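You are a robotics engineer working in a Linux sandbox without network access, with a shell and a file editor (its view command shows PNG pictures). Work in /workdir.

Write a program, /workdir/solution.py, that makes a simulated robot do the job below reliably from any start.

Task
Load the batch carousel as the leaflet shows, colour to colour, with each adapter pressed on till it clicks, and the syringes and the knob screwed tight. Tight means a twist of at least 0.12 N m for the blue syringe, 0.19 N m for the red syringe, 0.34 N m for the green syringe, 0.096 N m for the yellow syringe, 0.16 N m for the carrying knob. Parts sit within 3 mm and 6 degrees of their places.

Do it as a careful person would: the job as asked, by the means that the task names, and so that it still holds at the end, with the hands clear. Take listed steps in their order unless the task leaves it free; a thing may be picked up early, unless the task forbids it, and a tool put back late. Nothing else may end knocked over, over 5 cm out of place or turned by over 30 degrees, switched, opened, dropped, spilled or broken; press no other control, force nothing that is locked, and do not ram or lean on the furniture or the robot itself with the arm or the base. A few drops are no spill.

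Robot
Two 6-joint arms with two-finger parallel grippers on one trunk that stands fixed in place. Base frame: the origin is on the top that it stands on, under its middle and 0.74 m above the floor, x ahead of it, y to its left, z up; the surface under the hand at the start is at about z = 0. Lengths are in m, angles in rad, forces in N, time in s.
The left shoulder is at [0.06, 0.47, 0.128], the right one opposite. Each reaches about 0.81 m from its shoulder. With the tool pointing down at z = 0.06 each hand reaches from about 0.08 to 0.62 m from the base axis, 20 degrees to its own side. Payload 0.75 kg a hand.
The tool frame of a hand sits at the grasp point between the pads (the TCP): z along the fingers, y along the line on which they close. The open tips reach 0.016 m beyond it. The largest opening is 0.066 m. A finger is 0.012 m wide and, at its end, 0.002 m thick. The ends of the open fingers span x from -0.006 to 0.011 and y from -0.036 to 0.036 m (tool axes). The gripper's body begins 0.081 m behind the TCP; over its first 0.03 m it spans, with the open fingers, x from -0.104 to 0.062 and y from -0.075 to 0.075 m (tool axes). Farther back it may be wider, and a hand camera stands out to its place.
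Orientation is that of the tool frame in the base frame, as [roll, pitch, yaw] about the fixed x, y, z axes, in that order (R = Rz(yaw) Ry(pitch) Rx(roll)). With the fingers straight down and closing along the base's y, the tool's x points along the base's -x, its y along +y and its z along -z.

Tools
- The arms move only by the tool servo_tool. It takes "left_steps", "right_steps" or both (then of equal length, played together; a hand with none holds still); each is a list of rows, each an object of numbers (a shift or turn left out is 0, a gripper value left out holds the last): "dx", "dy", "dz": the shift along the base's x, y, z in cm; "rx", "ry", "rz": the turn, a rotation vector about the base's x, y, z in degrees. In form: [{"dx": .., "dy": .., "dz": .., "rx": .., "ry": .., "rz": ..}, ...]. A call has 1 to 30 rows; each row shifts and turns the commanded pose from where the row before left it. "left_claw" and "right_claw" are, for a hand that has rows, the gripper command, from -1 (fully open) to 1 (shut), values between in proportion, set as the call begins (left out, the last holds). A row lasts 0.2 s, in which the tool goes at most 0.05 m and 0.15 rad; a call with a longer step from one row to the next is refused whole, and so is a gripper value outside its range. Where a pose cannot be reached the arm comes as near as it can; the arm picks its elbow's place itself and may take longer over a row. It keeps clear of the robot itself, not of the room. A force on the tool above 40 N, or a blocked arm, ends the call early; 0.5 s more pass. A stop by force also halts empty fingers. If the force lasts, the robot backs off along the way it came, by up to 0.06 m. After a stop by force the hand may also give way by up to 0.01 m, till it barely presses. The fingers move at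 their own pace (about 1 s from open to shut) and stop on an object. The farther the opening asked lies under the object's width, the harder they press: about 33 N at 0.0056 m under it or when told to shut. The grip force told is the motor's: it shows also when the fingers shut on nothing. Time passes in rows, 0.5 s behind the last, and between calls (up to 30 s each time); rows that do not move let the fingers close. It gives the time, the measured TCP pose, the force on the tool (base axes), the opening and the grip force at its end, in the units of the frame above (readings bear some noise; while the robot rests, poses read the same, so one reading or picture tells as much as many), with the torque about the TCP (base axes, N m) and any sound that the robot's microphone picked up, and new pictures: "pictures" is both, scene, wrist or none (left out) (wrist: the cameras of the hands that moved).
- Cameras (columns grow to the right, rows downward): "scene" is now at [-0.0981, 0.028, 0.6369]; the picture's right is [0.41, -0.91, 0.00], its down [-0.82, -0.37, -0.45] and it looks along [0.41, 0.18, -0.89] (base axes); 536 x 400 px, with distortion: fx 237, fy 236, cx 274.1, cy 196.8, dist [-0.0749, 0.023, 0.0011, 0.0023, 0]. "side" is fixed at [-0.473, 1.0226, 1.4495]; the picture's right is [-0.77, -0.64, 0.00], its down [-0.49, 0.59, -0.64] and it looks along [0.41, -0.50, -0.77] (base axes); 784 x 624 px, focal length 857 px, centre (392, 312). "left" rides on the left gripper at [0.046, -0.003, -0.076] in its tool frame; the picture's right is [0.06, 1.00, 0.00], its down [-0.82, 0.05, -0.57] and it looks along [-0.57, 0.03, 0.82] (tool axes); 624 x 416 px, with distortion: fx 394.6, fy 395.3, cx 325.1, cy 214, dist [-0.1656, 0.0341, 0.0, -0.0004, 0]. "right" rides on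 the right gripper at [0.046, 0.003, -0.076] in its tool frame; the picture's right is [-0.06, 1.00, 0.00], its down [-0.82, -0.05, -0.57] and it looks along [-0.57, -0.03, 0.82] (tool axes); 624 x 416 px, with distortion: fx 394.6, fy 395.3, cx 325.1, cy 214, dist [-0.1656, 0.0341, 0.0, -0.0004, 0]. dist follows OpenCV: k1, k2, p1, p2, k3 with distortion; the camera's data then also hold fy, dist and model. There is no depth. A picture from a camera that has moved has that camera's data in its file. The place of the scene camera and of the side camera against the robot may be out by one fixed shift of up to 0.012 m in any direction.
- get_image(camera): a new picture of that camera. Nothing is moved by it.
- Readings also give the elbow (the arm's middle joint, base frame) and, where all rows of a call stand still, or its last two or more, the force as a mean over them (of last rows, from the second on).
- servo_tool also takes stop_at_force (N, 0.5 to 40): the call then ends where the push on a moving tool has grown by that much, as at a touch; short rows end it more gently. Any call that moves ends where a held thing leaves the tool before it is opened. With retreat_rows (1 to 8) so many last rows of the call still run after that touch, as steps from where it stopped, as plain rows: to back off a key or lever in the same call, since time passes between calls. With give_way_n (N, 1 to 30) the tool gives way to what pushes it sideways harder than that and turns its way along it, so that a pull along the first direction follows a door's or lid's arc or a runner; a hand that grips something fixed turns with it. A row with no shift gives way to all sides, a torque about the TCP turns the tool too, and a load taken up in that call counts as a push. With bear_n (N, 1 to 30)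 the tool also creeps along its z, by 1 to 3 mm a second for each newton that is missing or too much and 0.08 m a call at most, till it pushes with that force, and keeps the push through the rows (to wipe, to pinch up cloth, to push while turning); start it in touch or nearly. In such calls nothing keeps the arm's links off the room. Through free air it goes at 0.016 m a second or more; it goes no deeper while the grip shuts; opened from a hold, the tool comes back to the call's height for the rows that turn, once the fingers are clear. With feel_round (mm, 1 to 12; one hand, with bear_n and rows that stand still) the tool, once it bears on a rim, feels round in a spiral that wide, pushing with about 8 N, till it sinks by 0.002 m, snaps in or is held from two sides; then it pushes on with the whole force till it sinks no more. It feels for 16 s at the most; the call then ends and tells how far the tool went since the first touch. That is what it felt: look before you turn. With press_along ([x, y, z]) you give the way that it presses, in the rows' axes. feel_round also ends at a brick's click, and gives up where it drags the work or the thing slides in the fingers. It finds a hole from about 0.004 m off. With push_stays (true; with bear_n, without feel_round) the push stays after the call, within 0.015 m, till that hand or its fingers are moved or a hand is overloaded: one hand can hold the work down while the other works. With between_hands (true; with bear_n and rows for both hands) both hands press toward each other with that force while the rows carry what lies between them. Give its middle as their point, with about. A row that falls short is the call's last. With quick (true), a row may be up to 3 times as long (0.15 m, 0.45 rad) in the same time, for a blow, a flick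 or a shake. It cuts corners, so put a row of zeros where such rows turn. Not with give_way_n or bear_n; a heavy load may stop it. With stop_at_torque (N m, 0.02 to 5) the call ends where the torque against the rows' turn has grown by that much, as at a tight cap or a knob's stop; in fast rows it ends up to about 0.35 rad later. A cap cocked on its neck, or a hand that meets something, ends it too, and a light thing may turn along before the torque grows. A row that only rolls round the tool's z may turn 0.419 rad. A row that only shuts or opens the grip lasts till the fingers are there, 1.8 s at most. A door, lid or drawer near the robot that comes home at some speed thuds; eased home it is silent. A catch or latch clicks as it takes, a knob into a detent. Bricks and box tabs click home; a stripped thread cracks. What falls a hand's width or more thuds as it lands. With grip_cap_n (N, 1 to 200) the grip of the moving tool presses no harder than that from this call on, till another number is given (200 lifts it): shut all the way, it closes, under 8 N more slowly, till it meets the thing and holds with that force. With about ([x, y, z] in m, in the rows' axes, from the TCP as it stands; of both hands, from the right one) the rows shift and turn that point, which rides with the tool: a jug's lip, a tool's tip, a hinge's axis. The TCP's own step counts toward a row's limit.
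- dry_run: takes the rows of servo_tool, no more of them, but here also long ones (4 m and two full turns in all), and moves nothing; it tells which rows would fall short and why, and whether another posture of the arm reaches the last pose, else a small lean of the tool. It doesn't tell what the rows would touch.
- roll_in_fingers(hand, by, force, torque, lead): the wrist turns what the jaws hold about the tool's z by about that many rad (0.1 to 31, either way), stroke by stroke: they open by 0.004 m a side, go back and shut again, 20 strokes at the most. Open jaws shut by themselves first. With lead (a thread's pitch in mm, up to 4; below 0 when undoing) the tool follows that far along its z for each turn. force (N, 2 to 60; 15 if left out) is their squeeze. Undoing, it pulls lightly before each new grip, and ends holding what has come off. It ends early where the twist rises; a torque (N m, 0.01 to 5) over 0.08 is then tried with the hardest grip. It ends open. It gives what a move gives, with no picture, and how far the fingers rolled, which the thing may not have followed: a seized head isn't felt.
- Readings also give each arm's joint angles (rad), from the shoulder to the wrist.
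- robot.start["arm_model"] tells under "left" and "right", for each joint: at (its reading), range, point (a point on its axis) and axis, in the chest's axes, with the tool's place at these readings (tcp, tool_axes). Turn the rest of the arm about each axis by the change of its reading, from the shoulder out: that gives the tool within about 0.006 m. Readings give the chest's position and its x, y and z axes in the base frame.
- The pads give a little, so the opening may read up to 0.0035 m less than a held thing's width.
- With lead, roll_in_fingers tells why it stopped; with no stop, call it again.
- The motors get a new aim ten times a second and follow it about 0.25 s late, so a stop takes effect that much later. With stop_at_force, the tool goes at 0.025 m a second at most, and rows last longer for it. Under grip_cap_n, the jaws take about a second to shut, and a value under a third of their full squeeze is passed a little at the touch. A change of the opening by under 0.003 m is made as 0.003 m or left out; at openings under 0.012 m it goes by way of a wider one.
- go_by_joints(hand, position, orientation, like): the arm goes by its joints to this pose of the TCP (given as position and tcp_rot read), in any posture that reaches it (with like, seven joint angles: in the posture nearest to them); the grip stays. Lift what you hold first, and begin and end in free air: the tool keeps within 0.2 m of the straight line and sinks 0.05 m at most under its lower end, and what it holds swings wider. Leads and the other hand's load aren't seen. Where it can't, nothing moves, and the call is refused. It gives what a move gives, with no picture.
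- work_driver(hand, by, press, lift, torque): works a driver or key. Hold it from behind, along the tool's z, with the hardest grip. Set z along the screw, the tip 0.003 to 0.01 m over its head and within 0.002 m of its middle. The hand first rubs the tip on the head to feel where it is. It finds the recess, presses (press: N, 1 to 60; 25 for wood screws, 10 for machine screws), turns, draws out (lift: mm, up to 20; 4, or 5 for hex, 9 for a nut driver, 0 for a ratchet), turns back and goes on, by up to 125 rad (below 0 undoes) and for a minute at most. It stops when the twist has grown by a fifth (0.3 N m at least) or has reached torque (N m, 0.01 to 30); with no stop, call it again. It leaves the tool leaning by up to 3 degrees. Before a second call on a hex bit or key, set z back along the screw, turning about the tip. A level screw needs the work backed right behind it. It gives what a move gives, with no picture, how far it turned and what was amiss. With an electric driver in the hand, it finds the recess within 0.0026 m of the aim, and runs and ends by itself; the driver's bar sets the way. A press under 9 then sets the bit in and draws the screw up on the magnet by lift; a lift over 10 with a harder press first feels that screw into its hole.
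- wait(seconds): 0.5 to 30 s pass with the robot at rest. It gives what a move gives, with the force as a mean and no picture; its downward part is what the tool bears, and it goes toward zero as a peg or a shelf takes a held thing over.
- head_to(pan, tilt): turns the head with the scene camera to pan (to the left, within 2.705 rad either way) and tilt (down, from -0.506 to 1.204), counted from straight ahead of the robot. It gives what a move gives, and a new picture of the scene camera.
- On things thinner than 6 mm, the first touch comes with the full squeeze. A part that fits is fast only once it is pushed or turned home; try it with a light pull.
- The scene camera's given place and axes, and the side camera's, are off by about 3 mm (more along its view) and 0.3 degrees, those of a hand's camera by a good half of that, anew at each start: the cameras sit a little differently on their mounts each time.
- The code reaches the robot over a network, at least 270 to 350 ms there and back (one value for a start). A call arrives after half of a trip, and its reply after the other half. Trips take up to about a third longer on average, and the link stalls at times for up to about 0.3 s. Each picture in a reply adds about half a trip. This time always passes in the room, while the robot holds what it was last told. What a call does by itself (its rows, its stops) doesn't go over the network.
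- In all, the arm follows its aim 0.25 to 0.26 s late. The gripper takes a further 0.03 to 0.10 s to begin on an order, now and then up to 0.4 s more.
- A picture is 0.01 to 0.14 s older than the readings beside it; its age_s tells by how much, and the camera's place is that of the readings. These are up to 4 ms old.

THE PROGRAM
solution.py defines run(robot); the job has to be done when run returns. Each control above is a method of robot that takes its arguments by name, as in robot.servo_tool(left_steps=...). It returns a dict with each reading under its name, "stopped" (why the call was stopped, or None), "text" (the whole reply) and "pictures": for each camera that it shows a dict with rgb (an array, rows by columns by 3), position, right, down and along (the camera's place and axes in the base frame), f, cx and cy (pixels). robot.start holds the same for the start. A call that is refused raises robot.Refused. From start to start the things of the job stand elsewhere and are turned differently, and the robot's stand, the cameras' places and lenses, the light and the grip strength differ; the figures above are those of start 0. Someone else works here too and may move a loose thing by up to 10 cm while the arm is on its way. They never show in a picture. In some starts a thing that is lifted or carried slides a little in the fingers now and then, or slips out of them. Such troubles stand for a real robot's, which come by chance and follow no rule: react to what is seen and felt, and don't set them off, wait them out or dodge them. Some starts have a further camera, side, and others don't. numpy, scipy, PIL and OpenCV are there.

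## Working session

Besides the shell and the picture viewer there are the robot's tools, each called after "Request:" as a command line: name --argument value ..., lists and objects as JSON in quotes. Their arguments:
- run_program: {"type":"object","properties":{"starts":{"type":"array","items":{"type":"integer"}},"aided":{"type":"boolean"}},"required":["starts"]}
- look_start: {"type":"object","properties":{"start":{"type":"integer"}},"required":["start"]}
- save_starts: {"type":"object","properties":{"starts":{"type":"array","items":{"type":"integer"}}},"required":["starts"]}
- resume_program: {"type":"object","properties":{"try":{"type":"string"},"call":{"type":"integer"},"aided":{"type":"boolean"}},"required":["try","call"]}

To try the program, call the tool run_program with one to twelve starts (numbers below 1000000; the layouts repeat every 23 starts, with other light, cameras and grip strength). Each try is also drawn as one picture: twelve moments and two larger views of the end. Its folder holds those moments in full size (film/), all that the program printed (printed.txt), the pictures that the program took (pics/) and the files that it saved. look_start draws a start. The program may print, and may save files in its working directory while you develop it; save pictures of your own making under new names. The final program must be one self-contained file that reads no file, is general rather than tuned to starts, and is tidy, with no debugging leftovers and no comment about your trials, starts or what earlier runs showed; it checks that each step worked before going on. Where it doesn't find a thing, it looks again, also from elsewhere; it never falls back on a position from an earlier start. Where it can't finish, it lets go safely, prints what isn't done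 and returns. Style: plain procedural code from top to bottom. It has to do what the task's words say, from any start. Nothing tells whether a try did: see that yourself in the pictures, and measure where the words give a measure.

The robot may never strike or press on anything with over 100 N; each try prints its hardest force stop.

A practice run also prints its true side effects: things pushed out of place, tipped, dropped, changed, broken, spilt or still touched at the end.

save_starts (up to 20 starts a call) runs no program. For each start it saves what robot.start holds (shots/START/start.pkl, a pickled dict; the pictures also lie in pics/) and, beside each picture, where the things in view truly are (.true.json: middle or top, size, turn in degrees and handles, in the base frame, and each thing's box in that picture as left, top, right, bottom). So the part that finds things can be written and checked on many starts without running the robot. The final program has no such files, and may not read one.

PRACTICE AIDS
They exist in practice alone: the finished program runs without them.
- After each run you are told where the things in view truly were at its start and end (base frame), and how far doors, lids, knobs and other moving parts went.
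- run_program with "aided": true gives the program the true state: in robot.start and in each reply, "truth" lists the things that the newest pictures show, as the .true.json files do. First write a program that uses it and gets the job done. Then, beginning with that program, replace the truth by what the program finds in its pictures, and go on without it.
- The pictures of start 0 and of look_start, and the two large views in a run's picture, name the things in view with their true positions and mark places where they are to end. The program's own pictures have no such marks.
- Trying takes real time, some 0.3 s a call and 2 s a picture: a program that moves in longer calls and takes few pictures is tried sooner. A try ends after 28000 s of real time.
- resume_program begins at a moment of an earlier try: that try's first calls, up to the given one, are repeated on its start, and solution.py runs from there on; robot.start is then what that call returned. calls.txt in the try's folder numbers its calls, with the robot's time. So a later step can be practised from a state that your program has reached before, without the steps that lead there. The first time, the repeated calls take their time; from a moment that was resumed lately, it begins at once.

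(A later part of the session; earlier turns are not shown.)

```bash
cd /workdir; cat src/p3*.py src/p4*.py
```

```text
# ---------------------------------------------------------------- pictures and outline fitting

# How many pixels away an outline is sought in each round of a fit.
NEAR, FAR = (8, 4, 2), (24, 14, 8, 5, 3, 2)


def make_view(picture):
    """A white-balanced picture with its lens data."""
    rgb = picture["rgb"].astype(np.float32)
    some = rgb[::3, ::3].reshape(-1, 3)
    bright = some.mean(1)
    grey = (bright > 80) & (some.max(1) < 245) & (np.ptp(some, axis=1) < 0.3 * bright)
    cast = np.median(some[grey] / bright[grey, None], axis=0) if grey.sum() > 200 else np.ones(3)
    u, _, v = np.linalg.svd(np.column_stack([picture["right"], picture["down"], picture["along"]]))
    return {"image": cv2.GaussianBlur(rgb / cast.astype(np.float32), (0, 0), 0.7),
            "free": np.full(rgb.shape[:2], 99, np.float32), "pose": frame(u @ v, picture["position"]),
            "f": np.array([picture["f"], picture.get("fy", picture["f"])]),
            "centre": np.array([picture["cx"], picture["cy"]]) - 0.5,
            "dist": np.array(picture.get("dist", np.zeros(5)), float)}


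def distance_from_fingers(view, opening):
    """For each pixel of a hand's picture, how many pixels it lies from that hand's fingers."""
    covered = np.zeros(view["free"].shape, np.uint8)
    for side in (-1, 1):
        corners = [(x * breadth, side * (opening / 2 + y), z) for x in (-1, 1)
                   for z, breadth, ys in ((0.018, 0.008, (-0.001, 0.005)), (-0.035, 0.028, (0.002, 0.034)),
                                          (-0.06, 0.028, (0.003, 0.045))) for y in ys]
        pixels = project(view, apply(inv(view["in_tool"]), corners))
        cv2.fillConvexPoly(covered, cv2.convexHull(pixels.astype(np.int32)), 1)
    dull = (view["image"].max(2) < 85) & (np.ptp(view["image"], axis=2) < 22)
    fingers = cv2.morphologyEx(covered & dull, cv2.MORPH_OPEN, np.ones((3, 3)))
    return cv2.distanceTransform(1 - fingers, cv2.DIST_L2, 3)


def project(view, points):
    """Pixels of points given in the camera's frame."""
    x = points[..., :2] / np.maximum(points[..., 2:], 1e-3)
    k1, k2, p1, p2, k3 = view["dist"]
    r2 = np.minimum((x ** 2).sum(-1, keepdims=True), 2.5)
    a, b = x[..., :1], x[..., 1:]
    skew = np.concatenate([2 * p1 * a * b + p2 * (r2 + 2 * a * a), p1 * (r2 + 2 * b * b) + 2 * p2 * a * b], -1)
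    return (x * (1 + r2 * (k1 + r2 * (k2 + r2 * k3))) + skew) * view["f"] + view["centre"]


def rays(view, pixels):
    """Lines of sight of pixels in the camera's frame."""
    pixels = np.asarray(pixels, float)
    x = (pixels - view["centre"]) / view["f"]
    one = np.ones(pixels.shape[:-1] + (1,))
    for _ in range(10):
        x = x + (pixels - project(view, np.concatenate([x, one], -1))) / view["f"]
    return np.concatenate([x, one], -1)


def sample(image, pixels):
    grid = pixels.astype(np.float32).reshape(-1, pixels.shape[-2], 2)
    values = cv2.remap(image, grid, None, cv2.INTER_LINEAR, borderMode=cv2.BORDER_REPLICATE)
    return values.reshape(pixels.shape[:-1] + image.shape[2:])


def cast_rays(sights, bodies):
    """Depth and material that lines of sight meet among (solid, pose in the camera's frame) bodies."""
    depth, material = np.full(len(sights), np.inf), np.full(len(sights), TABLE)
    for body, T in bodies:
        eye, d, profile = -T[:3, :3].T @ T[:3, 3], sights @ T[:3, :3], body["profile"]
        middle = (profile[:, 1].max() + profile[:, 1].min()) / 2
        away = eye - UP * middle
        size = (profile[:, 0] ** 2 + (profile[:, 1] - middle) ** 2).max()
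        near = np.nonzero(away @ away - (d @ away) ** 2 / (d * d).sum(1) < size * 1.01)[0]
        if not len(near):
            continue
        d = d[near]
        (r0, z0), (r1, z1) = profile[:-1].T, profile[1:].T
        flat = np.abs(z1 - z0) < 1e-7
        slope = (r1 - r0) / np.where(flat, 1, z1 - z0)
        r, dr = r0 + slope * (eye[2] - z0), slope * d[:, 2:]
        a = (d[:, :2] ** 2).sum(1, keepdims=True) - dr * dr
        b = (d[:, :2] @ eye[:2])[:, None] - r * dr
        with np.errstate(all="ignore"):
            root = np.sqrt(b * b - a * (eye[:2] @ eye[:2] - r * r))
            t = np.stack([(-b - root) / a, (-b + root) / a])
            z = eye[2] + t * d[:, 2:]
            wall = np.where((t > 0) & (z >= np.minimum(z0, z1)) & (z <= np.maximum(z0, z1)), t, np.inf).min(0)
            t = (z0 - eye[2]) / d[:, 2:]
            r = np.hypot(eye[0] + t * d[:, :1], eye[1] + t * d[:, 1:2])
            face = np.where((t > 0) & (r >= np.minimum(r0, r1)) & (r <= np.maximum(r0, r1)), t, np.inf)
        t = np.where(flat, face, wall)
        first, t = t.argmin(1), t.min(1)
        closer = t < depth[near]
        depth[near[closer]], material[near[closer]] = t[closer], body["material"][first[closer]]
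    return depth, material


def outline(view, body, T, gap):
    """Points on a body's rims and side contours, gap pixels apart, with their tangents (its own frame)."""
    profile, eye, out = body["profile"], -T[:3, :3].T @ T[:3, 3], []
    for i, (r, z) in enumerate(profile):
        density = view["f"][0] / max(length(eye - UP * z), 0.03) / gap
        if r > 0:
            a = np.linspace(0, 2 * np.pi, int(np.clip(2 * np.pi * r * density, 12, 160)), endpoint=False)
            out.append(np.column_stack([r * np.cos(a), r * np.sin(a), a * 0 + z, -np.sin(a), np.cos(a), a * 0]))
        dr, dz = profile[min(i + 1, len(profile) - 1)] - profile[i]
        if abs(dz) < 1e-6:
            continue
        cosine = (dz * r - dr * (z - eye[2])) / (dz * max(length(eye[:2]), 1e-6))
        if abs(cosine) < 1:
            count = max(1, int(np.hypot(dr, dz) * density))
            share = (np.arange(count)[:, None] + 0.5) / count
            for a in heading(eye) + np.arccos(cosine) * np.array([1, -1]):
                step = dr * level(a) + dz * UP
                out.append(np.hstack([r * level(a) + z * UP + share * step, share * 0 + unit(step)]))
    return np.vstack(out)


def edges(view, bodies, use, gap=3.0):
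    """Where the first `use` bodies should show a border between two materials."""
    lines = [outline(view, body, T, gap) for body, T in bodies[:use]]
    owner = np.repeat(np.arange(len(lines)), [len(line) for line in lines])
    own = np.vstack(lines)[:, :3]
    points = np.vstack([apply(T, line[:, :3]) for line, (_, T) in zip(lines, bodies)])
    ahead = points + 1e-4 * np.vstack([line[:, 3:] @ T[:3, :3].T for line, (_, T) in zip(lines, bodies)])
    pixels = project(view, points)
    keep = (points[:, 2] > 0.02) & (pixels > 3).all(1) & (pixels < np.array(view["free"].shape[::-1]) - 4).all(1)
    owner, own, points, ahead, pixels = owner[keep], own[keep], points[keep], ahead[keep], pixels[keep]
    normal = unit((project(view, ahead) - pixels)[:, ::-1] * [1, -1])
    sights = points / points[:, 2:]
    across = unit(np.cross(ahead / ahead[:, 2:] - sights, UP)) / view["f"][0]
    depth, material = cast_rays(np.vstack([sights + k * across for k in (-0.05, 0.05, -2.5, 2.5)]), bodies)
    depth, material = depth.reshape(4, -1), material.reshape(4, -1)
    look = np.where(material[:2].min(0) < TABLE, np.minimum(material, TABLE), material)
    keep = (depth[:2].min(0) > points[:, 2] - 0.003) & (look[0] != look[1]) & (look[:2] == look[2:]).all(0)
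    keep &= (material[:2].min(0) < TABLE) | (material[:2] != GLASS).all(0)
    before, after = material[0, keep], material[1, keep]
    tinted = np.minimum(before, after) < TABLE
    step = PAINT[after, 0] - PAINT[before, 0]
    return {"owner": owner[keep], "own": own[keep], "pixels": pixels[keep], "normal": normal[keep], "tinted": tinted,
            "contrast": np.where(tinted[:, None], unit(TINT[after] - TINT[before]), np.sign(step)[:, None] / 3),
            "signed": tinted | ((before != METAL) & (after != METAL)) | (np.maximum(before, after) >= RUBBER)}


def find_edges(view, edge, reach):
    """The picture's nearest matching border along each edge normal, with a weight."""
    s = np.arange(-reach - 1.5, reach + 1.6, 0.5)
    pixels = edge["pixels"][:, None] + s[None, :, None] * edge["normal"][:, None]
    values = (sample(view["image"], pixels) * edge["contrast"][:, None]).sum(2)
    rise, s = (values[:, 4:] - values[:, :-4]) / 2, s[2:-2]
    rise = np.where(edge["signed"][:, None], rise, np.abs(rise))
    peak = (rise[:, 1:-1] >= rise[:, :-2]) & (rise[:, 1:-1] > rise[:, 2:]) & (sample(view["free"], pixels)[:, 3:-3] > 4)
    score = np.where(peak, rise[:, 1:-1], 0) * np.exp(-0.5 * (s[1:-1] / (0.8 * reach)) ** 2)
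    j, i = score.argmax(1) + 1, np.arange(len(score))
    a, b, c = rise[i, j - 1], rise[i, j], rise[i, j + 1]
    offset = s[j] + 0.5 * np.clip(0.5 * (a - c) / np.minimum(a - 2 * b + c, -1e-6), -1, 1)
    return edge["pixels"] + offset[:, None] * edge["normal"], np.where(score.max(1) > 3, np.minimum(b / 12, 1), 0)


def fit_outline(view, scene, spread, use, reaches):
    """Fits the numbers x of scene(x), a list of bodies, to the picture; spread tells how far from 0 they may lie.

    Gives x, the share of the outline that matches, and the number of outline points in sight."""
    x = np.zeros(len(spread))
    for reach in reaches:
        edge = edges(view, scene(x), use)
        if len(edge["owner"]) < 8:
            return x, 0.0, 0
        found, weight = find_edges(view, edge, reach)

        def misses(numbers):
            poses = np.array([T for _, T in scene(numbers)[:use]])[edge["owner"]]
            points = np.einsum("nij,nj->ni", poses[:, :3, :3], edge["own"]) + poses[:, :3, 3]
            return ((project(view, points) - found) * edge["normal"]).sum(1)

        miss = misses(x)
        slopes = np.column_stack([misses(x + d) - miss for d in np.diag(spread / 1000)]) * 1000
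        step = np.zeros(len(x))
        for k in range(6):
            w = weight / (1 + ((miss + slopes @ step) / max(0.6, reach / 3 * 0.8 ** k)) ** 2) ** 2
            step = -np.linalg.solve(slopes.T @ (slopes * w[:, None]) + np.eye(len(x)),
                                    slopes.T @ (w * miss) + x / spread)
        x = x + step * spread
    in_sight = sample(view["free"], edge["pixels"]) > 4
    matches = (np.abs(miss + slopes @ step) < 1.2) & (weight > 0) & in_sight
    return x, matches.sum() / max(in_sight.sum(), 1), in_sight.sum()


def best_turn(view, bodies, use, reach):
    """The small turn of the camera's frame that lays an outline best on the picture, and the contrast along it."""
    edge = edges(view, bodies, use, gap=7)
    if len(edge["owner"]) < 8:
        return frame(), 0.0
    best = np.zeros(2)
    for step, span in ((3, reach), (1, 3)):
        steps = np.arange(-span, span + 1, step)
        shifts = np.stack(np.meshgrid(steps, steps), -1).reshape(-1, 2) + best
        pixels, half = edge["pixels"] + shifts[:, None], (step / 2 + 1) * edge["normal"]
        rise = ((sample(view["image"], pixels + half) - sample(view["image"], pixels - half)) * edge["contrast"]).sum(2)
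        rise = np.clip(np.where(edge["signed"], rise, 0.3 * np.abs(rise)), -40, 40)
        contrast = (rise * (sample(view["free"], pixels) > 3)).mean(1)
        best = shifts[contrast.argmax()]
    middle = edge["pixels"].mean(0)
    return frame(swing(rays(view, middle), rays(view, middle + best))), contrast.max()


def fit_pose(view, bodies, pose, pivot, spread, others, reaches, use=None):
    """Fits a thing's pose to a picture by shifting it along, and turning it about, the axes of the frame `pivot`.

    With `use`, only so many of its bodies count; the rest, like the others, just hide them.
    Gives the pose, the share of the outline that matches, and the number of outline points in sight."""
    camera, local = inv(view["pose"]), inv(pivot) @ pose
    others = placed(camera, others)
    x, quality, count = fit_outline(view, lambda x: placed(camera @ pivot @ small(x) @ local, bodies) + others,
                                    np.maximum(spread, 1e-6), use or len(bodies), reaches)
    return small(six(pivot @ small(x) @ local)), quality, count


def carousel_in_view(view, guess):
    """The empty carousel's pose in the camera's frame, from a rough guess, and how well it fits."""
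    for span in (60, 12):
        guess = best_turn(view, placed(guess, CAROUSEL), len(CAROUSEL), span)[0] @ guess
    x, quality, _ = fit_outline(view, lambda x: placed(guess @ small(x), CAROUSEL), np.array([0.01] * 3 + [0.06] * 3),
                                len(CAROUSEL), (16, 12, 8, 5, 3, 2))
    return guess @ small(x), quality


# ---------------------------------------------------------------- the arms

SHOULDER = {"left": np.array([0.06, 0.47, 0.128]), "right": np.array([0.06, -0.47, 0.128])}
UPPER_ARM, FOREARM, HAND, CRANK = np.hypot(0.3, 0.06), 0.3, 0.1997, np.arctan2(0.06, 0.3)
JOINT_LOW = np.array([-2.9, -1.7, 0.42, -2.6, 0.2, -3.0])
JOINT_HIGH = np.array([2.9, 1.17, 2.95, 2.6, 2.1, 3.0])
JOINT_PLAY = np.array([3.5, 10.0, 7.5, 3.5, 3.5, 3.5]) / 1000
OPENING = 0.066
LENS, SIGHT = np.array([0.046, 0.0, -0.076]), unit([-0.33, 0, 0.94])

state = {}


class Trouble(Exception):
    """A step did not work out."""


def chain(hand, q):
    """The tool's pose at joint angles q, with a point on each joint's axis and the axes."""
    turret = rot_z(q[0])
    forearm = turret @ rot_y(q[1] + q[2])
    elbow = SHOULDER[hand] + UPPER_ARM * (turret @ rot_y(q[1] + CRANK))[:, 2]
    wrist = elbow + FOREARM * forearm[:, 2]
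    rolled = forearm @ rot_z(q[3])
    R = rolled @ rot_y(q[4]) @ rot_z(q[5])
    return (frame(R, wrist + HAND * R[:, 2]), np.array([SHOULDER[hand], SHOULDER[hand], elbow, wrist, wrist, wrist]),
            np.array([UP, turret[:, 1], turret[:, 1], forearm[:, 2], rolled[:, 1], R[:, 2]]))


def forward(hand, q):
    return chain(hand, q)[0]


def backward(hand, T):
    """Joint angles for a tool pose, elbow up; the arm is stretched where the pose is out of reach."""
    wrist = T[:3, 3] - HAND * T[:3, 2] - SHOULDER[hand]
    lean = np.arccos(wrist[2] / length(wrist))
    d = np.clip(length(wrist), 0.02, UPPER_ARM + FOREARM - 1e-6)
    shoulder = lean - np.arccos((UPPER_ARM ** 2 + d * d - FOREARM ** 2) / (2 * UPPER_ARM * d)) - CRANK
    forearm = lean + np.arccos((FOREARM ** 2 + d * d - UPPER_ARM ** 2) / (2 * FOREARM * d))
    M = (rot_z(heading(wrist)) @ rot_y(forearm)).T @ T[:3, :3]
    return np.array([heading(wrist), shoulder, forearm - shoulder, np.arctan2(M[1, 2], M[0, 2]),
                     np.arccos(np.clip(M[2, 2], -1, 1)), np.arctan2(M[2, 1], -M[2, 0])])


def told_pose(hand):
    reading = state["reading"]
    return frame(Rotation.from_euler("xyz", reading[hand + "_tcp_rot"]).as_matrix(), reading[hand + "_position"])


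def joints(hand):
    return state["joints"][hand].copy()


def true_pose(hand, q, errors=None):
    """The tool's real pose at read joint angles. Errors: six joint offsets, the base's shift, the camera's seat."""
    errors = state["errors"][hand] if errors is None else errors
    return moved(forward(hand, q + errors[:6]), errors[6:9])


def tool(hand):
    return true_pose(hand, joints(hand))


def joints_for(hand, T):
    errors = state["errors"][hand]
    q = backward(hand, moved(T, -errors[6:9])) - errors[:6]
    q[5] = wrap(q[5])
    return q


def in_range(q):
    return bool((q >= JOINT_LOW).all() and (q <= JOINT_HIGH).all())


def width(hand):
    return state["reading"][hand + "_width"]


def ask(control, **arguments):
    """Calls a control of the robot and keeps its readings."""
    try:
        reply = getattr(state["robot"], control)(**arguments)
    except state["robot"].Refused as refusal:
        raise Trouble(f"{control} was refused: {refusal}") from refusal
    if "left_position" in reply:
        note_readings(reply)
    return reply


def note_readings(reply):
    state["reading"] = reply
    state["heard"] += str(reply.get("heard") or "")
    state["joints"] = {hand: backward(hand, told_pose(hand)) for hand in SHOULDER}


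def aimed(hand):
    """The joint angles that the arm is commanded to; it rests a little off them."""
    return backward(hand, state["aim"][hand])


def row_between(a, b):
    """The shift and turn from one tool pose to another, in the units of a row."""
    return np.r_[(b[:3, 3] - a[:3, 3]) * 100, np.degrees(rotvec(b[:3, :3] @ a[:3, :3].T))]


def as_row(step):
    return dict(zip(("dx", "dy", "dz", "rx", "ry", "rz"), step.tolist()))


def play(hand, path, **options):
    """Leads the arm's command through a list of joint angles; tells whether the asked stop on torque ended it."""
    aims = [state["aim"][hand]] + [forward(hand, q) for q in path]
    rows = []
    for a, b in zip(aims, aims[1:]):
        step = row_between(a, b)
        count = int(max(length(step[:3]) / 4.9, length(step[3:]) / 8.5)) + 1
        rows += [as_row(step / count)] * count
    while rows:
        batch, rows = rows[:30], rows[30:]
        reply = ask("servo_tool", **{hand + "_steps": batch}, pictures="none", **options)
        stopped = reply["stopped"]
        if "out of reach" in reply["text"] and (rows or length(row_between(aims[-1], told_pose(hand))[:3]) > 0.7):
            stopped = "out of reach"
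        if stopped:
            state["aim"][hand] = told_pose(hand)
            if "stop_at_torque" in options and "torque" in stopped:
                return True
            raise Trouble(f"the {hand} arm was stopped: {stopped}")
    state["aim"][hand] = aims[-1]
    return False


def paced(hand, way, speed):
    """A dense list of joint angles thinned to one a row, easing in and out."""
    poses = [forward(hand, q) for q in way]
    cost = [max(length(b[:3, 3] - a[:3, 3]) / (0.2 * speed), length(rotvec(b[:3, :3] @ a[:3, :3].T)) / 0.135, 1e-6)
            for a, b in zip(poses, poses[1:])]
    passed = np.r_[0, np.cumsum(cost)]
    count = int(passed[-1]) + (3 if passed[-1] > 1 else 1)
    rates = np.minimum(np.minimum(np.arange(count) + 1, count - np.arange(count)) / 3, 1)
    marks = np.r_[0, np.cumsum(rates)] / rates.sum() * passed[-1]
    return np.column_stack([np.interp(marks, passed, column) for column in np.transpose(way)])


def follow(hand, way, speed=0.2):
    """Moves along joint angles, leading each joint by its friction play and easing the lead off at the end."""
    path = paced(hand, way, speed)
    moving = np.ptp(path, axis=0) > 0.0009
    lead = np.sign(np.diff(path, axis=0)) * JOINT_PLAY * moving
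    path[:, ~moving] = path[0, ~moving]
    path += aimed(hand) - path[0]
    play(hand, [*(path[1:] + lead), path[-1] + lead[-1], path[-1] + lead[-1], path[-1]])


def joint_line(a, b):
    return np.linspace(a, b, int(np.abs(b - a).max() / 0.08) + 2)


def straight_line(hand, a, b):
    """Joint angles that take the tool straight from joint angles a to b."""
    A, B = forward(hand, a), forward(hand, b)
    turn = rotvec(B[:3, :3] @ A[:3, :3].T)
    count = int(max(length(B[:3, 3] - A[:3, 3]) / 0.01, length(turn) / 0.08)) + 2
    return np.unwrap([backward(hand, frame(rot(turn * s) @ A[:3, :3], A[:3, 3] + s * (B[:3, 3] - A[:3, 3])))
                      for s in np.linspace(0, 1, count)], axis=0)


def off_by(hand, T, tip=(0, 0, 0)):
    """How far a point of the tool is from where a pose has it, in m. Height counts half, a degree as a millimetre."""
    here = tool(hand)
    return max(length((apply(T, tip) - apply(here, tip)) * [1, 1, 0.5]), length(six(inv(here) @ T)[3:]) * 0.057)


def go_straight(hand, T, speed=0.1, within=np.inf, tip=(0, 0, 0)):
    """Moves straight to a pose; with `within`, corrects till the tool's point `tip` is that near.

    For a correction each joint backs off and arrives from the same side again, so that its friction acts alike."""
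    goal = joints_for(hand, T)
    way = straight_line(hand, joints(hand), goal)
    follow(hand, way, speed)
    lead = JOINT_PLAY * np.where(way[-1] < way[-2], -1, 1)
    errs = [off_by(hand, T, tip)]  #DBG
    for attempt in range(6):
        if off_by(hand, T, tip) < within:
            break
        q = aimed(hand) + (goal - joints(hand)) / (1 + 0.6 * attempt)
        play(hand, [q + share * lead for share in (-1, -1, -0.5, 0, 0.5, 1, 1, 1, 0)])
        errs.append(off_by(hand, T, tip))  #DBG
    if len(errs) > 4: print("   errs", (np.array(errs) * 1000).round(1))  #DBG
    if off_by(hand, T, tip) > 4 * within:
        raise Trouble(f"the {hand} hand does not get to where it should be")


def set_fingers(hand, opening):
    if opening == 0 or abs(width(hand) - opening) > 0.002:
        claw = float(np.clip(1 - 2 * opening / OPENING, -1, 1))
        ask("servo_tool", **{hand + "_steps": [{}], hand + "_claw": claw}, pictures="none")


def camera_pose(hand, view, errors=None):
    errors = state["errors"][hand] if errors is None else errors
    return true_pose(hand, view["joints"], errors) @ small(errors[9:]) @ view["mount"]


def snap(hand):
    """A new picture of a hand's camera, with the camera's real pose in the tool's frame and in the room."""
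    view = make_view(ask("get_image", camera=hand)["pictures"][hand])
    state["mounts"][hand].append(six(inv(told_pose(hand)) @ view["pose"]))
    view["mount"] = small(np.mean(state["mounts"][hand], axis=0))
    view["joints"] = state["joints"][hand] = backward(hand, view["pose"] @ inv(view["mount"]))
    view["pose"] = camera_pose(hand, view)
    view["in_tool"] = small(state["errors"][hand][9:]) @ view["mount"]
    view["free"] = distance_from_fingers(view, width(hand))
    return view


def looking_at(point, R, distance):
    """The tool pose with axes R that shows a point between the fingers, that far from the camera."""
    return frame(R, point - R @ (LENS + distance * SIGHT))
```

```bash
cd /workdir; cat src/p6*.py src/p7*.py
```

```text
# ---------------------------------------------------------------- what is where

def seat_of(part):
    """A part's pose when it is in place."""
    place = ring_place(part["colour"])[:2] if part["colour"] else (0, 0)
    return state["carousel"] @ frame(None, [*place, SEAT[part["kind"]]])


def pose_of(part):
    """Where a part is believed to be, or None."""
    if part["hand"]:
        return tool(part["hand"]) @ inv(part["grip"])
    return seat_of(part) if part["seated"] else part["pose"]


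def load_of(hand):
    return next((part for part in state["parts"] if part["hand"] == hand), None)


def other(hand):
    return "right" if hand == "left" else "left"


def known_parts(without):
    return [part for part in state["parts"] + state["sockets"]
            if pose_of(part) is not None and not any(part is skipped for skipped in without)]


def known_bodies(*without):
    """The carousel and the parts, as they may hide each other in a picture."""
    return placed(state["carousel"], CAROUSEL) + [
        body for part in known_parts(without) for body in placed(pose_of(part), bodies_of(part["kind"], part["colour"]))]


# ---------------------------------------------------------------- keeping clear

ROBOT_POINTS = points_on(
    [(solid((48, 0, BLACK), (48, 70, BLACK), (30, 80, BLACK), (30, 500, BLACK)), frame(rot_y(-0.15)))]
    + [(solid((118, 0, BLACK), (107, 45, BLACK), (77, 85, BLACK), (50, 105, BLACK), (50, 160, BLACK)),
        frame(None, point * [1, 1, 0])) for point in SHOULDER.values()])
FARTHEST = np.array([0.7, 0.65])
NOWHERE = np.array([[0, 0, 9.0, 0]])


@cache
def hand_spheres(millimetres):
    """Spheres (x, y, z, radius) that fill a gripper opened so far, in its tool frame."""
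    spheres = [(x, y, -0.1, 0.023) for x in (-0.015, 0.015) for y in np.linspace(-0.056, 0.056, 5)]
    spheres += [(-0.078, 0, -0.107, 0.034), (-0.045, 0, -0.12, 0.03), (0.047, 0, -0.09, 0.021),
                (0, 0, -0.135, 0.042), (0, 0, -0.17, 0.042)]
    back = 0.001
    while back < 0.08:
        radius = 0.001 + 0.25 * back
        breadth = min(0.006 + 0.36 * back, 0.026) - radius
        spheres += [(x * breadth, side * (millimetres / 2000 + 0.04 * back + radius), 0.016 - back, radius)
                    for x in (-1, 0, 1) for side in (-1, 1)]
        back += 0.002 + radius
    return np.array(spheres)


def hand_shape(opening, part=None):
    """The spheres of a gripper and of the part that it holds."""
    spheres = hand_spheres(round(opening * 1000))
    if part is None:
        return spheres
    points = apply(inv(part["grip"]), skin_of(part["kind"])[::9])
    return np.vstack([spheres, np.column_stack([points, np.full(len(points), 0.002)])])


def all_round(shape):
    """The spheres of a hand, with those that its body sweeps through as the wrist rolls."""
    body = shape[shape[:, 3] > 0.02]
    body = body[length(body[:, :2]) + body[:, 3] > 0.07]
    return np.vstack([shape] + [np.column_stack([body[:, :3] @ rot_z(a), body[:, 3]]) for a in angles(45)])


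def arm_spheres(hand, q, shape):
    """The spheres of a hand and its forearm in the room."""
    errors = state["errors"][hand]
    T, points, _ = chain(hand, q + errors[:6])
    centres = np.vstack([apply(T, shape[:, :3]), np.linspace(points[2], points[3], 6)]) + errors[6:9]
    return np.column_stack([centres, np.r_[shape[:, 3], [0.04] * 6]])


def surroundings(*without):
    """A search tree of points on all that stands about."""
    points = [ROBOT_POINTS, state["upright"], points_on(placed(state["carousel"], CAROUSEL))]
    points += [apply(pose_of(part), skin_of(part["kind"])) for part in known_parts(without) if not part["hand"]]
    return cKDTree(np.vstack(points), balanced_tree=False)


def clearance(hand, way, shape, room, floor, other_arm=None):
    """For each set of joint angles, the least gap to the room, the other arm and the floor, which counts threefold."""
    if other_arm is None:
        other_arm = arm_spheres(other(hand), joints(other(hand)), hand_shape(width(other(hand)), load_of(other(hand))))
    spheres = np.vstack([arm_spheres(hand, q, shape) for q in way])
    centres = spheres[:, :3]
    gaps = np.min([room.query(centres, distance_upper_bound=0.07)[0], (FARTHEST - centres[:, :2]).min(1),
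                   (cdist(centres, other_arm[:, :3]) - other_arm[:, 3]).min(1)], axis=0) - spheres[:, 3]
    return np.minimum(gaps, 3 * (centres[:, 2] - spheres[:, 3] - floor)).reshape(len(way), -1).min(1)


def by_cost(options, surcharge, limit):
    """Gives (cost, ...) options in the order of their cost with its surcharge, which takes longer to work out."""
    heap = sorted((option[0], True, i) for i, option in enumerate(options))
    while heap and heap[0][0] < limit:
        cost, bare, i = heappop(heap)
        if bare:
            heappush(heap, (cost + surcharge(*options[i][1:]), False, i))
        else:
            state["dbg"] = cost  #DBG
            yield options[i][1:]


def cheapest(options, surcharge, limit):
    return next(by_cost(options, surcharge, limit), None)


def reaches(hand, poses):
    """Whether an arm takes some poses with a little to spare. Close to the robot's own body, only the arm can tell."""
    place = poses[0][:3, 3]
    inward = min(([SHOULDER[hand], np.zeros(3)] - place) * [1, 1, 0], key=length)
    if length(inward) > 0.23:
        return True
    goals = [joints_for(hand, moved(T, 0.008 * unit(inward))) for T in poses]
    aims = [forward(hand, q) for q in [*np.linspace(aimed(hand), goals[0], 6), *goals[1:]]]
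    text = ask("dry_run", **{hand + "_steps": [as_row(row_between(a, b)) for a, b in zip(aims, aims[1:])]})["text"]
    return not any(f" {row} (row" in text for row in range(5, len(aims)))


def strain(way):
    """A cost for joint angles near their limits; endless beyond them."""
    margin = np.minimum(np.array(way) - JOINT_LOW, JOINT_HIGH - np.array(way)).min(0)
    if margin.min() < 0 or np.ptp(way, axis=0).max() > 1.5:
        return np.inf
    return np.exp(-margin / 0.2) @ [0.5, 0.5, 0.8, 0.5, 0.3, 0.2] + 0.02 * abs(way[0][5])


def hardship(hand, poses, shape, room, floor, wanted, other_arm=None):
    """A cost for taking tool poses: for strained joints, and for gaps narrower than wanted."""
    way = [joints_for(hand, T) for T in poses]
    cost = strain(way)
    if cost == np.inf:
        return cost
    return cost + 1.5 * max(1 - clearance(hand, way, shape, room, floor, other_arm).min() / wanted, 0) ** 2


def detours(hand, start, goal):
    """Lists of stops from start to goal: the direct one, and many by way of random higher places."""
    random = np.random.default_rng(1)
    yield [start, goal]
    for _, shares in product(range(60), ((0.5,), (0,), (1,), (0, 1), (0, 0.5, 1))):
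        size, stops = random.uniform(0.02, 0.16), [start]
        for share in shares:
            q = start + share * (goal - start)
            shift = size * random.normal([0, 0, 0.7], 0.4)
            stop = np.r_[backward(hand, moved(forward(hand, q), shift))[:5], q[5]]
            stops.append(np.clip(stop, JOINT_LOW, JOINT_HIGH))
        yield stops + [goal]


def travel(hand, goal):
    """Moves an arm and its load to joint angles by a way that keeps clear of everything."""
    ends, room, shape = np.array([joints(hand), goal]), surroundings(), hand_shape(width(hand), load_of(hand))
    end_gaps = clearance(hand, ends, shape, room, 0.012)
    weights = np.array([1, 1, 1, 0.5, 0.5, 0.1])

    def risk(stops):
        way = np.vstack([joint_line(a, b) for a, b in zip(stops, stops[1:])])
        needed = np.minimum((end_gaps - 0.004 + 0.05 * cdist(way * weights, ends * weights)).min(1), 0.025)
        return 200 * max((needed - clearance(hand, way, shape, room, 0.012)).max(), 0)

    direct = length((ends[1] - ends[0]) * weights)
    routes = [(length(np.diff(stops, axis=0) * weights).sum() - direct + 0.1 * (len(stops) - 2), stops)
              for stops in detours(hand, *ends)]
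    route = cheapest(routes, risk, 4)
    if route is None:
        raise Trouble(f"no clear way for the {hand} arm")
    if len(route[0]) > 2: print("   detour", hand, len(route[0]), round(state["dbg"], 2), (end_gaps * 1000).round())  #DBG
    for stop in route[0][1:]:
        follow(hand, joint_line(joints(hand), stop))


def travel_to(hand, T):
    travel(hand, joints_for(hand, T))


# ---------------------------------------------------------------- calibration

def over_table(hand, turn, reach, pitch=0, look=0):
    """Joint angles that hold a hand high over the table: its arm is turned, and it looks aside, by so many degrees."""
    R = pointing(np.radians(turn + look), np.radians(pitch))
    return joints_for(hand, frame(R, SHOULDER[hand] + reach * level(np.radians(turn)) + UP * 0.125))


def aside(hand):
    return over_table(hand, 0 if hand == "left" else 35, 0.24)


def step_aside(hand):
    if np.abs(joints(hand) - aside(hand)).max() > 0.1:
        travel(hand, aside(hand))


def carousel_poses(hand, centre):
    """Tool poses that show the carousel from many sides; the right hand has to look from afar."""
    yaw = heading(centre - SHOULDER[hand])
    if hand == "left":
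        return [looking_at(centre, pointing(yaw + np.radians(turn), np.radians(pitch)), distance)
                for turn, pitch, distance in ((0, 0, 0.28), (0, -22, 0.24), (90, -25, 0.25), (90, 20, 0.25),
                                              (0, 20, 0.25), (-90, 20, 0.25), (-90, -25, 0.25))]
    poses = []
    for turn, pitch, spin in ((0, 23, 0), (-15, 26, 60), (0, 36, 0), (12, 26, -60)):
        R = pointing(yaw + np.radians(turn), np.radians(pitch)) @ rot(SIGHT * np.radians(spin))
        choices = [looking_at(centre, R, distance) for distance in np.arange(0.3, 0.6, 0.02)]
        poses += [T for T in choices if in_range(joints_for(hand, T))][:1]
    return poses


def fit_errors(hand, sightings):
    """Fits an arm's errors to sightings of the carousel and gives the scatter that is left.

    The left arm defines the room, so it also places the carousel."""
    if hand == "left":
        spread = np.r_[0, 0.008, 0.008, [0.05] * 3, 0, 0, 0.003, [0.002] * 3, [0.003] * 3, 0.02, 0.02, 0, 0, 0, 0.05]
    else:
        spread = np.r_[0.02, 0.006, 0.006, [0.05] * 3, 0.008, 0.008, 0.003, [0.002] * 3, [0.003] * 3, [0] * 6]
    noise = np.array([0.0004] * 3 + [0.002] * 3) * (1 if hand == "left" else 2)

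    def misses(x):
        carousel = inv(state["carousel"] @ small((x * spread)[15:]))
        return np.array([six(carousel @ camera_pose(hand, view, (x * spread)[:15]) @ T) / noise for view, T in sightings])

    x = least_squares(lambda x: np.r_[misses(x).ravel(), x], np.zeros(21), loss="soft_l1", f_scale=2).x
    scatter = np.sqrt((misses(x) ** 2).mean())
    print("calibrated", hand, len(sightings), scatter.round(2), np.abs(x).max().round(1))  #DBG
    state["errors"][hand] = (x * spread)[:15]
    state["carousel"] = state["carousel"] @ small((x * spread)[15:])
    return scatter


def calibrate(hand):
    """Finds where a hand and its camera really are against their readings; tells whether that worked."""
    state["errors"][hand], sightings = np.zeros(15), []
    for T in carousel_poses(hand, state["carousel"][:3, 3] + UP * 0.024):
        follow(hand, joint_line(joints(hand), joints_for(hand, T)))
        tag("cal")  #DBG
        view = snap(hand)
        seen, quality = carousel_in_view(view, inv(view["pose"]) @ state["carousel"])
        if quality > 0.65:
            sightings.append(({"joints": view["joints"], "mount": view["mount"]}, seen))
    follow(hand, joint_line(joints(hand), aside(hand)))
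    return len(sightings) >= (5 if hand == "left" else 3) and fit_errors(hand, sightings) < 2.5


def carousel_from_head():
    """Rough poses of the carousel, as the head's camera shows it when it is turned several ways."""
    filled = [part["colour"] for part in state["parts"] if part["seated"]]
    for pan, tilt in ((0.4, 1.1), (0.1, 1.0), (0.8, 1.0), (0.4, 0.8)):
        tag("scene")  #DBG
        pose = find_carousel(make_view(ask("head_to", pan=pan, tilt=tilt)["pictures"]["scene"]), filled)
        if pose is not None:
            yield pose


# ---------------------------------------------------------------- looking for parts

SURVEY = {"left": [(0, 0.2, 20, -90), (-40, 0.2, 20, -90), (-70, 0.32, 20, -90), (-50, 0.38, 0, -90), (-40, 0.38, 10, 0),
                   (-25, 0.28, 15, 0), (-10, 0.36, 20, 0), (-10, 0.32, 0, 45), (-60, 0.26, 0, 45), (-120, 0.2, 20, 90),
                   (-50, 0.2, 20, 90), (-40, 0.32, 0, 90), (-20, 0.2, 10, 90)],
          "right": [(24, 0.28, 20, 0), (36, 0.42, 0, 0), (44, 0.44, 10, 0), (44, 0.44, 0, 45), (44, 0.32, 10, 45),
                    (60, 0.26, 0, 45)]}


def new_part(kind, colour=None):
    return {"name": f"{colour} {kind}" if colour else kind, "kind": kind, "colour": colour, "pose": None, "merit": 0,
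            "last seen": None, "hand": None, "foot": np.zeros(3), "seated": False, "fast": False, "done": False,
            "failures": 0}


def scan(view, wanted, fallen):
    """Looks for loose parts in a picture and keeps the best sighting of each; `fallen` allows any rest."""
    wanted = [part for part in wanted if part["merit"] < 0.7]
    for colour in dict.fromkeys(part["colour"] for part in wanted):
        parts = {part["kind"]: part for part in wanted if part["colour"] == colour}
        c, others = COLOURS.get(colour, BLACK), known_bodies(*wanted)
        rests = [(kind, *rest) for kind in parts for rest in RESTS[kind][:None if fallen or kind == "syringe" else 1]]
        pixels = blobs(view, c)
        for pixel in pixels[cast_rays(rays(view, pixels), placed(inv(view["pose"]), others))[1] != c]:
            spot = on_level(view, pixel, 0.015)
            distance = length(spot - view["pose"][:3, 3])
            if distance > 0.56 or spot[1] < -0.33:
                continue
            on_plate = length(spot - state["carousel"][:3, 3]) < PLATE_RADIUS
            quality, kind, pose = explain(view, pixel, colour, [
                (kind, lean, height + PLATE_TOP * on_plate) for kind, lean, height in rests], others)
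            if "log" in state: state["log"].append((quality, kind, colour, spot, distance))  #DBG
            if quality > 0.62 and quality - 0.5 * distance > parts[kind]["merit"]:
                parts[kind].update(pose=pose, merit=quality - 0.5 * distance)


def scan_sockets(view):
    """Adds the rack's sockets that a picture shows."""
    for pixel in blobs(view, BLACK):
        spot = on_level(view, pixel, MIDDLE["socket"])
        if length(spot - view["pose"][:3, 3]) < 0.5 and all(length(spot - s["pose"][:3, 3]) > 0.038 for s in state["sockets"]):
            quality, _, pose = explain(view, pixel, None, [("socket", *RESTS["socket"][0])], [])
            if quality > 0.68:
                state["sockets"].append(dict(new_part("socket"), pose=pose))


def survey():
    """Looks the table over with both hands: for the parts, and for what stands in the way."""
    points = []
    for hand, stops in SURVEY.items():
        earlier = []
        for stop in stops:
            follow(hand, joint_line(joints(hand), over_table(hand, *stop)))
            tag("survey")  #DBG
            view = snap(hand)
            scan_sockets(view)
            scan(view, state["parts"], False)
            earlier.append(features(view))
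            points += [triangulate(before, earlier[-1]) for before in earlier[:-1]]
        follow(hand, joint_line(joints(hand), aside(hand)))
    state["upright"] = upright_things(np.vstack(points))


def look_at(point, count, hands):
    """Pictures of a place from up to so many sides, one after the other, each by the hand that suits."""
    room, shape, used = surroundings(), hand_shape(OPENING), []
    for _ in range(count):
        options = []
        for hand, turn, pitch, distance in product(hands, angles(45), np.radians([-20, 0, 20, 35]), (0.24, 0.3, 0.38)):
            T = looking_at(point, pointing(heading(point - SHOULDER[hand]) + turn, pitch), distance)
            sight = T[:3, :3] @ SIGHT
            if not load_of(hand) and all(length(sight - before) > 0.3 for before in used):
                options.append((3 * (distance - 0.24) + 1 + sight[2], hand, T))
        choice = cheapest(options, lambda hand, T: hardship(hand, [T], shape, room, 0.02, 0.03, NOWHERE), 1.6)
        if choice is None:
            return
        hand, T = choice
        used.append(T[:3, :3] @ SIGHT)
        step_aside(other(hand))
        travel_to(hand, T)
        set_fingers(hand, OPENING)
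        tag("look")  #DBG
        yield snap(hand)


def look_everywhere():
    for hand, stops in SURVEY.items():
        step_aside(other(hand))
        for stop in stops:
            travel(hand, over_table(hand, *stop))
            tag("everywhere")  #DBG
            yield snap(hand)


def lose(part):
    """Forgets where a part is, but for the place where it was last seen."""
    part.update({"last seen": middle_of(part["kind"], pose_of(part)) * [1, 1, 0], "pose": None, "merit": 0,
                 "hand": None, "seated": False})


def search(part):
    """Looks for a part around where it was last seen, then all over the table."""
    near = look_at(part["last seen"], 4, SHOULDER) if part["last seen"] is not None else []
    for views in (near, look_everywhere()):
        for view in views:
            scan(view, [part], True)
            if part["merit"] > 0.6 or (part["pose"] is None and sits_right(view, part)):
                break
        if part["pose"] is not None:
            print("   found", part["name"], (middle_of(part["kind"], part["pose"]) * 1000).round(), np.degrees(lean_of(part["pose"])).round(), round(part["merit"], 2))  #DBG
            return
    part["failures"] += 2
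    raise Trouble(f"the {part['name']} is nowhere to be seen")


def still_there(view, part, reach=18):
    """Fits a loose part anew to a near picture; tells whether it was found about where it was believed to be."""
    kind, colour, others = part["kind"], part["colour"], known_bodies(part)
    pose = shifted_onto(view, bodies_of(kind, colour), part["pose"], middle_of(kind, part["pose"]), reach)[0]
    for give in (0.003, 0.001):
        pose, quality, count = fit_resting(view, kind, colour, pose, others, give)
    print("   see", part["name"], ((middle_of(kind, pose) - middle_of(kind, part["pose"])) * 1000).round(1), round(middle_of(kind, pose)[2] * 1000, 1), np.degrees(lean_of(pose)).round(), round(quality, 2), count)  #DBG
    found = quality > 0.5 and count > 30
    if found:
        part["pose"] = pose
    return found
```

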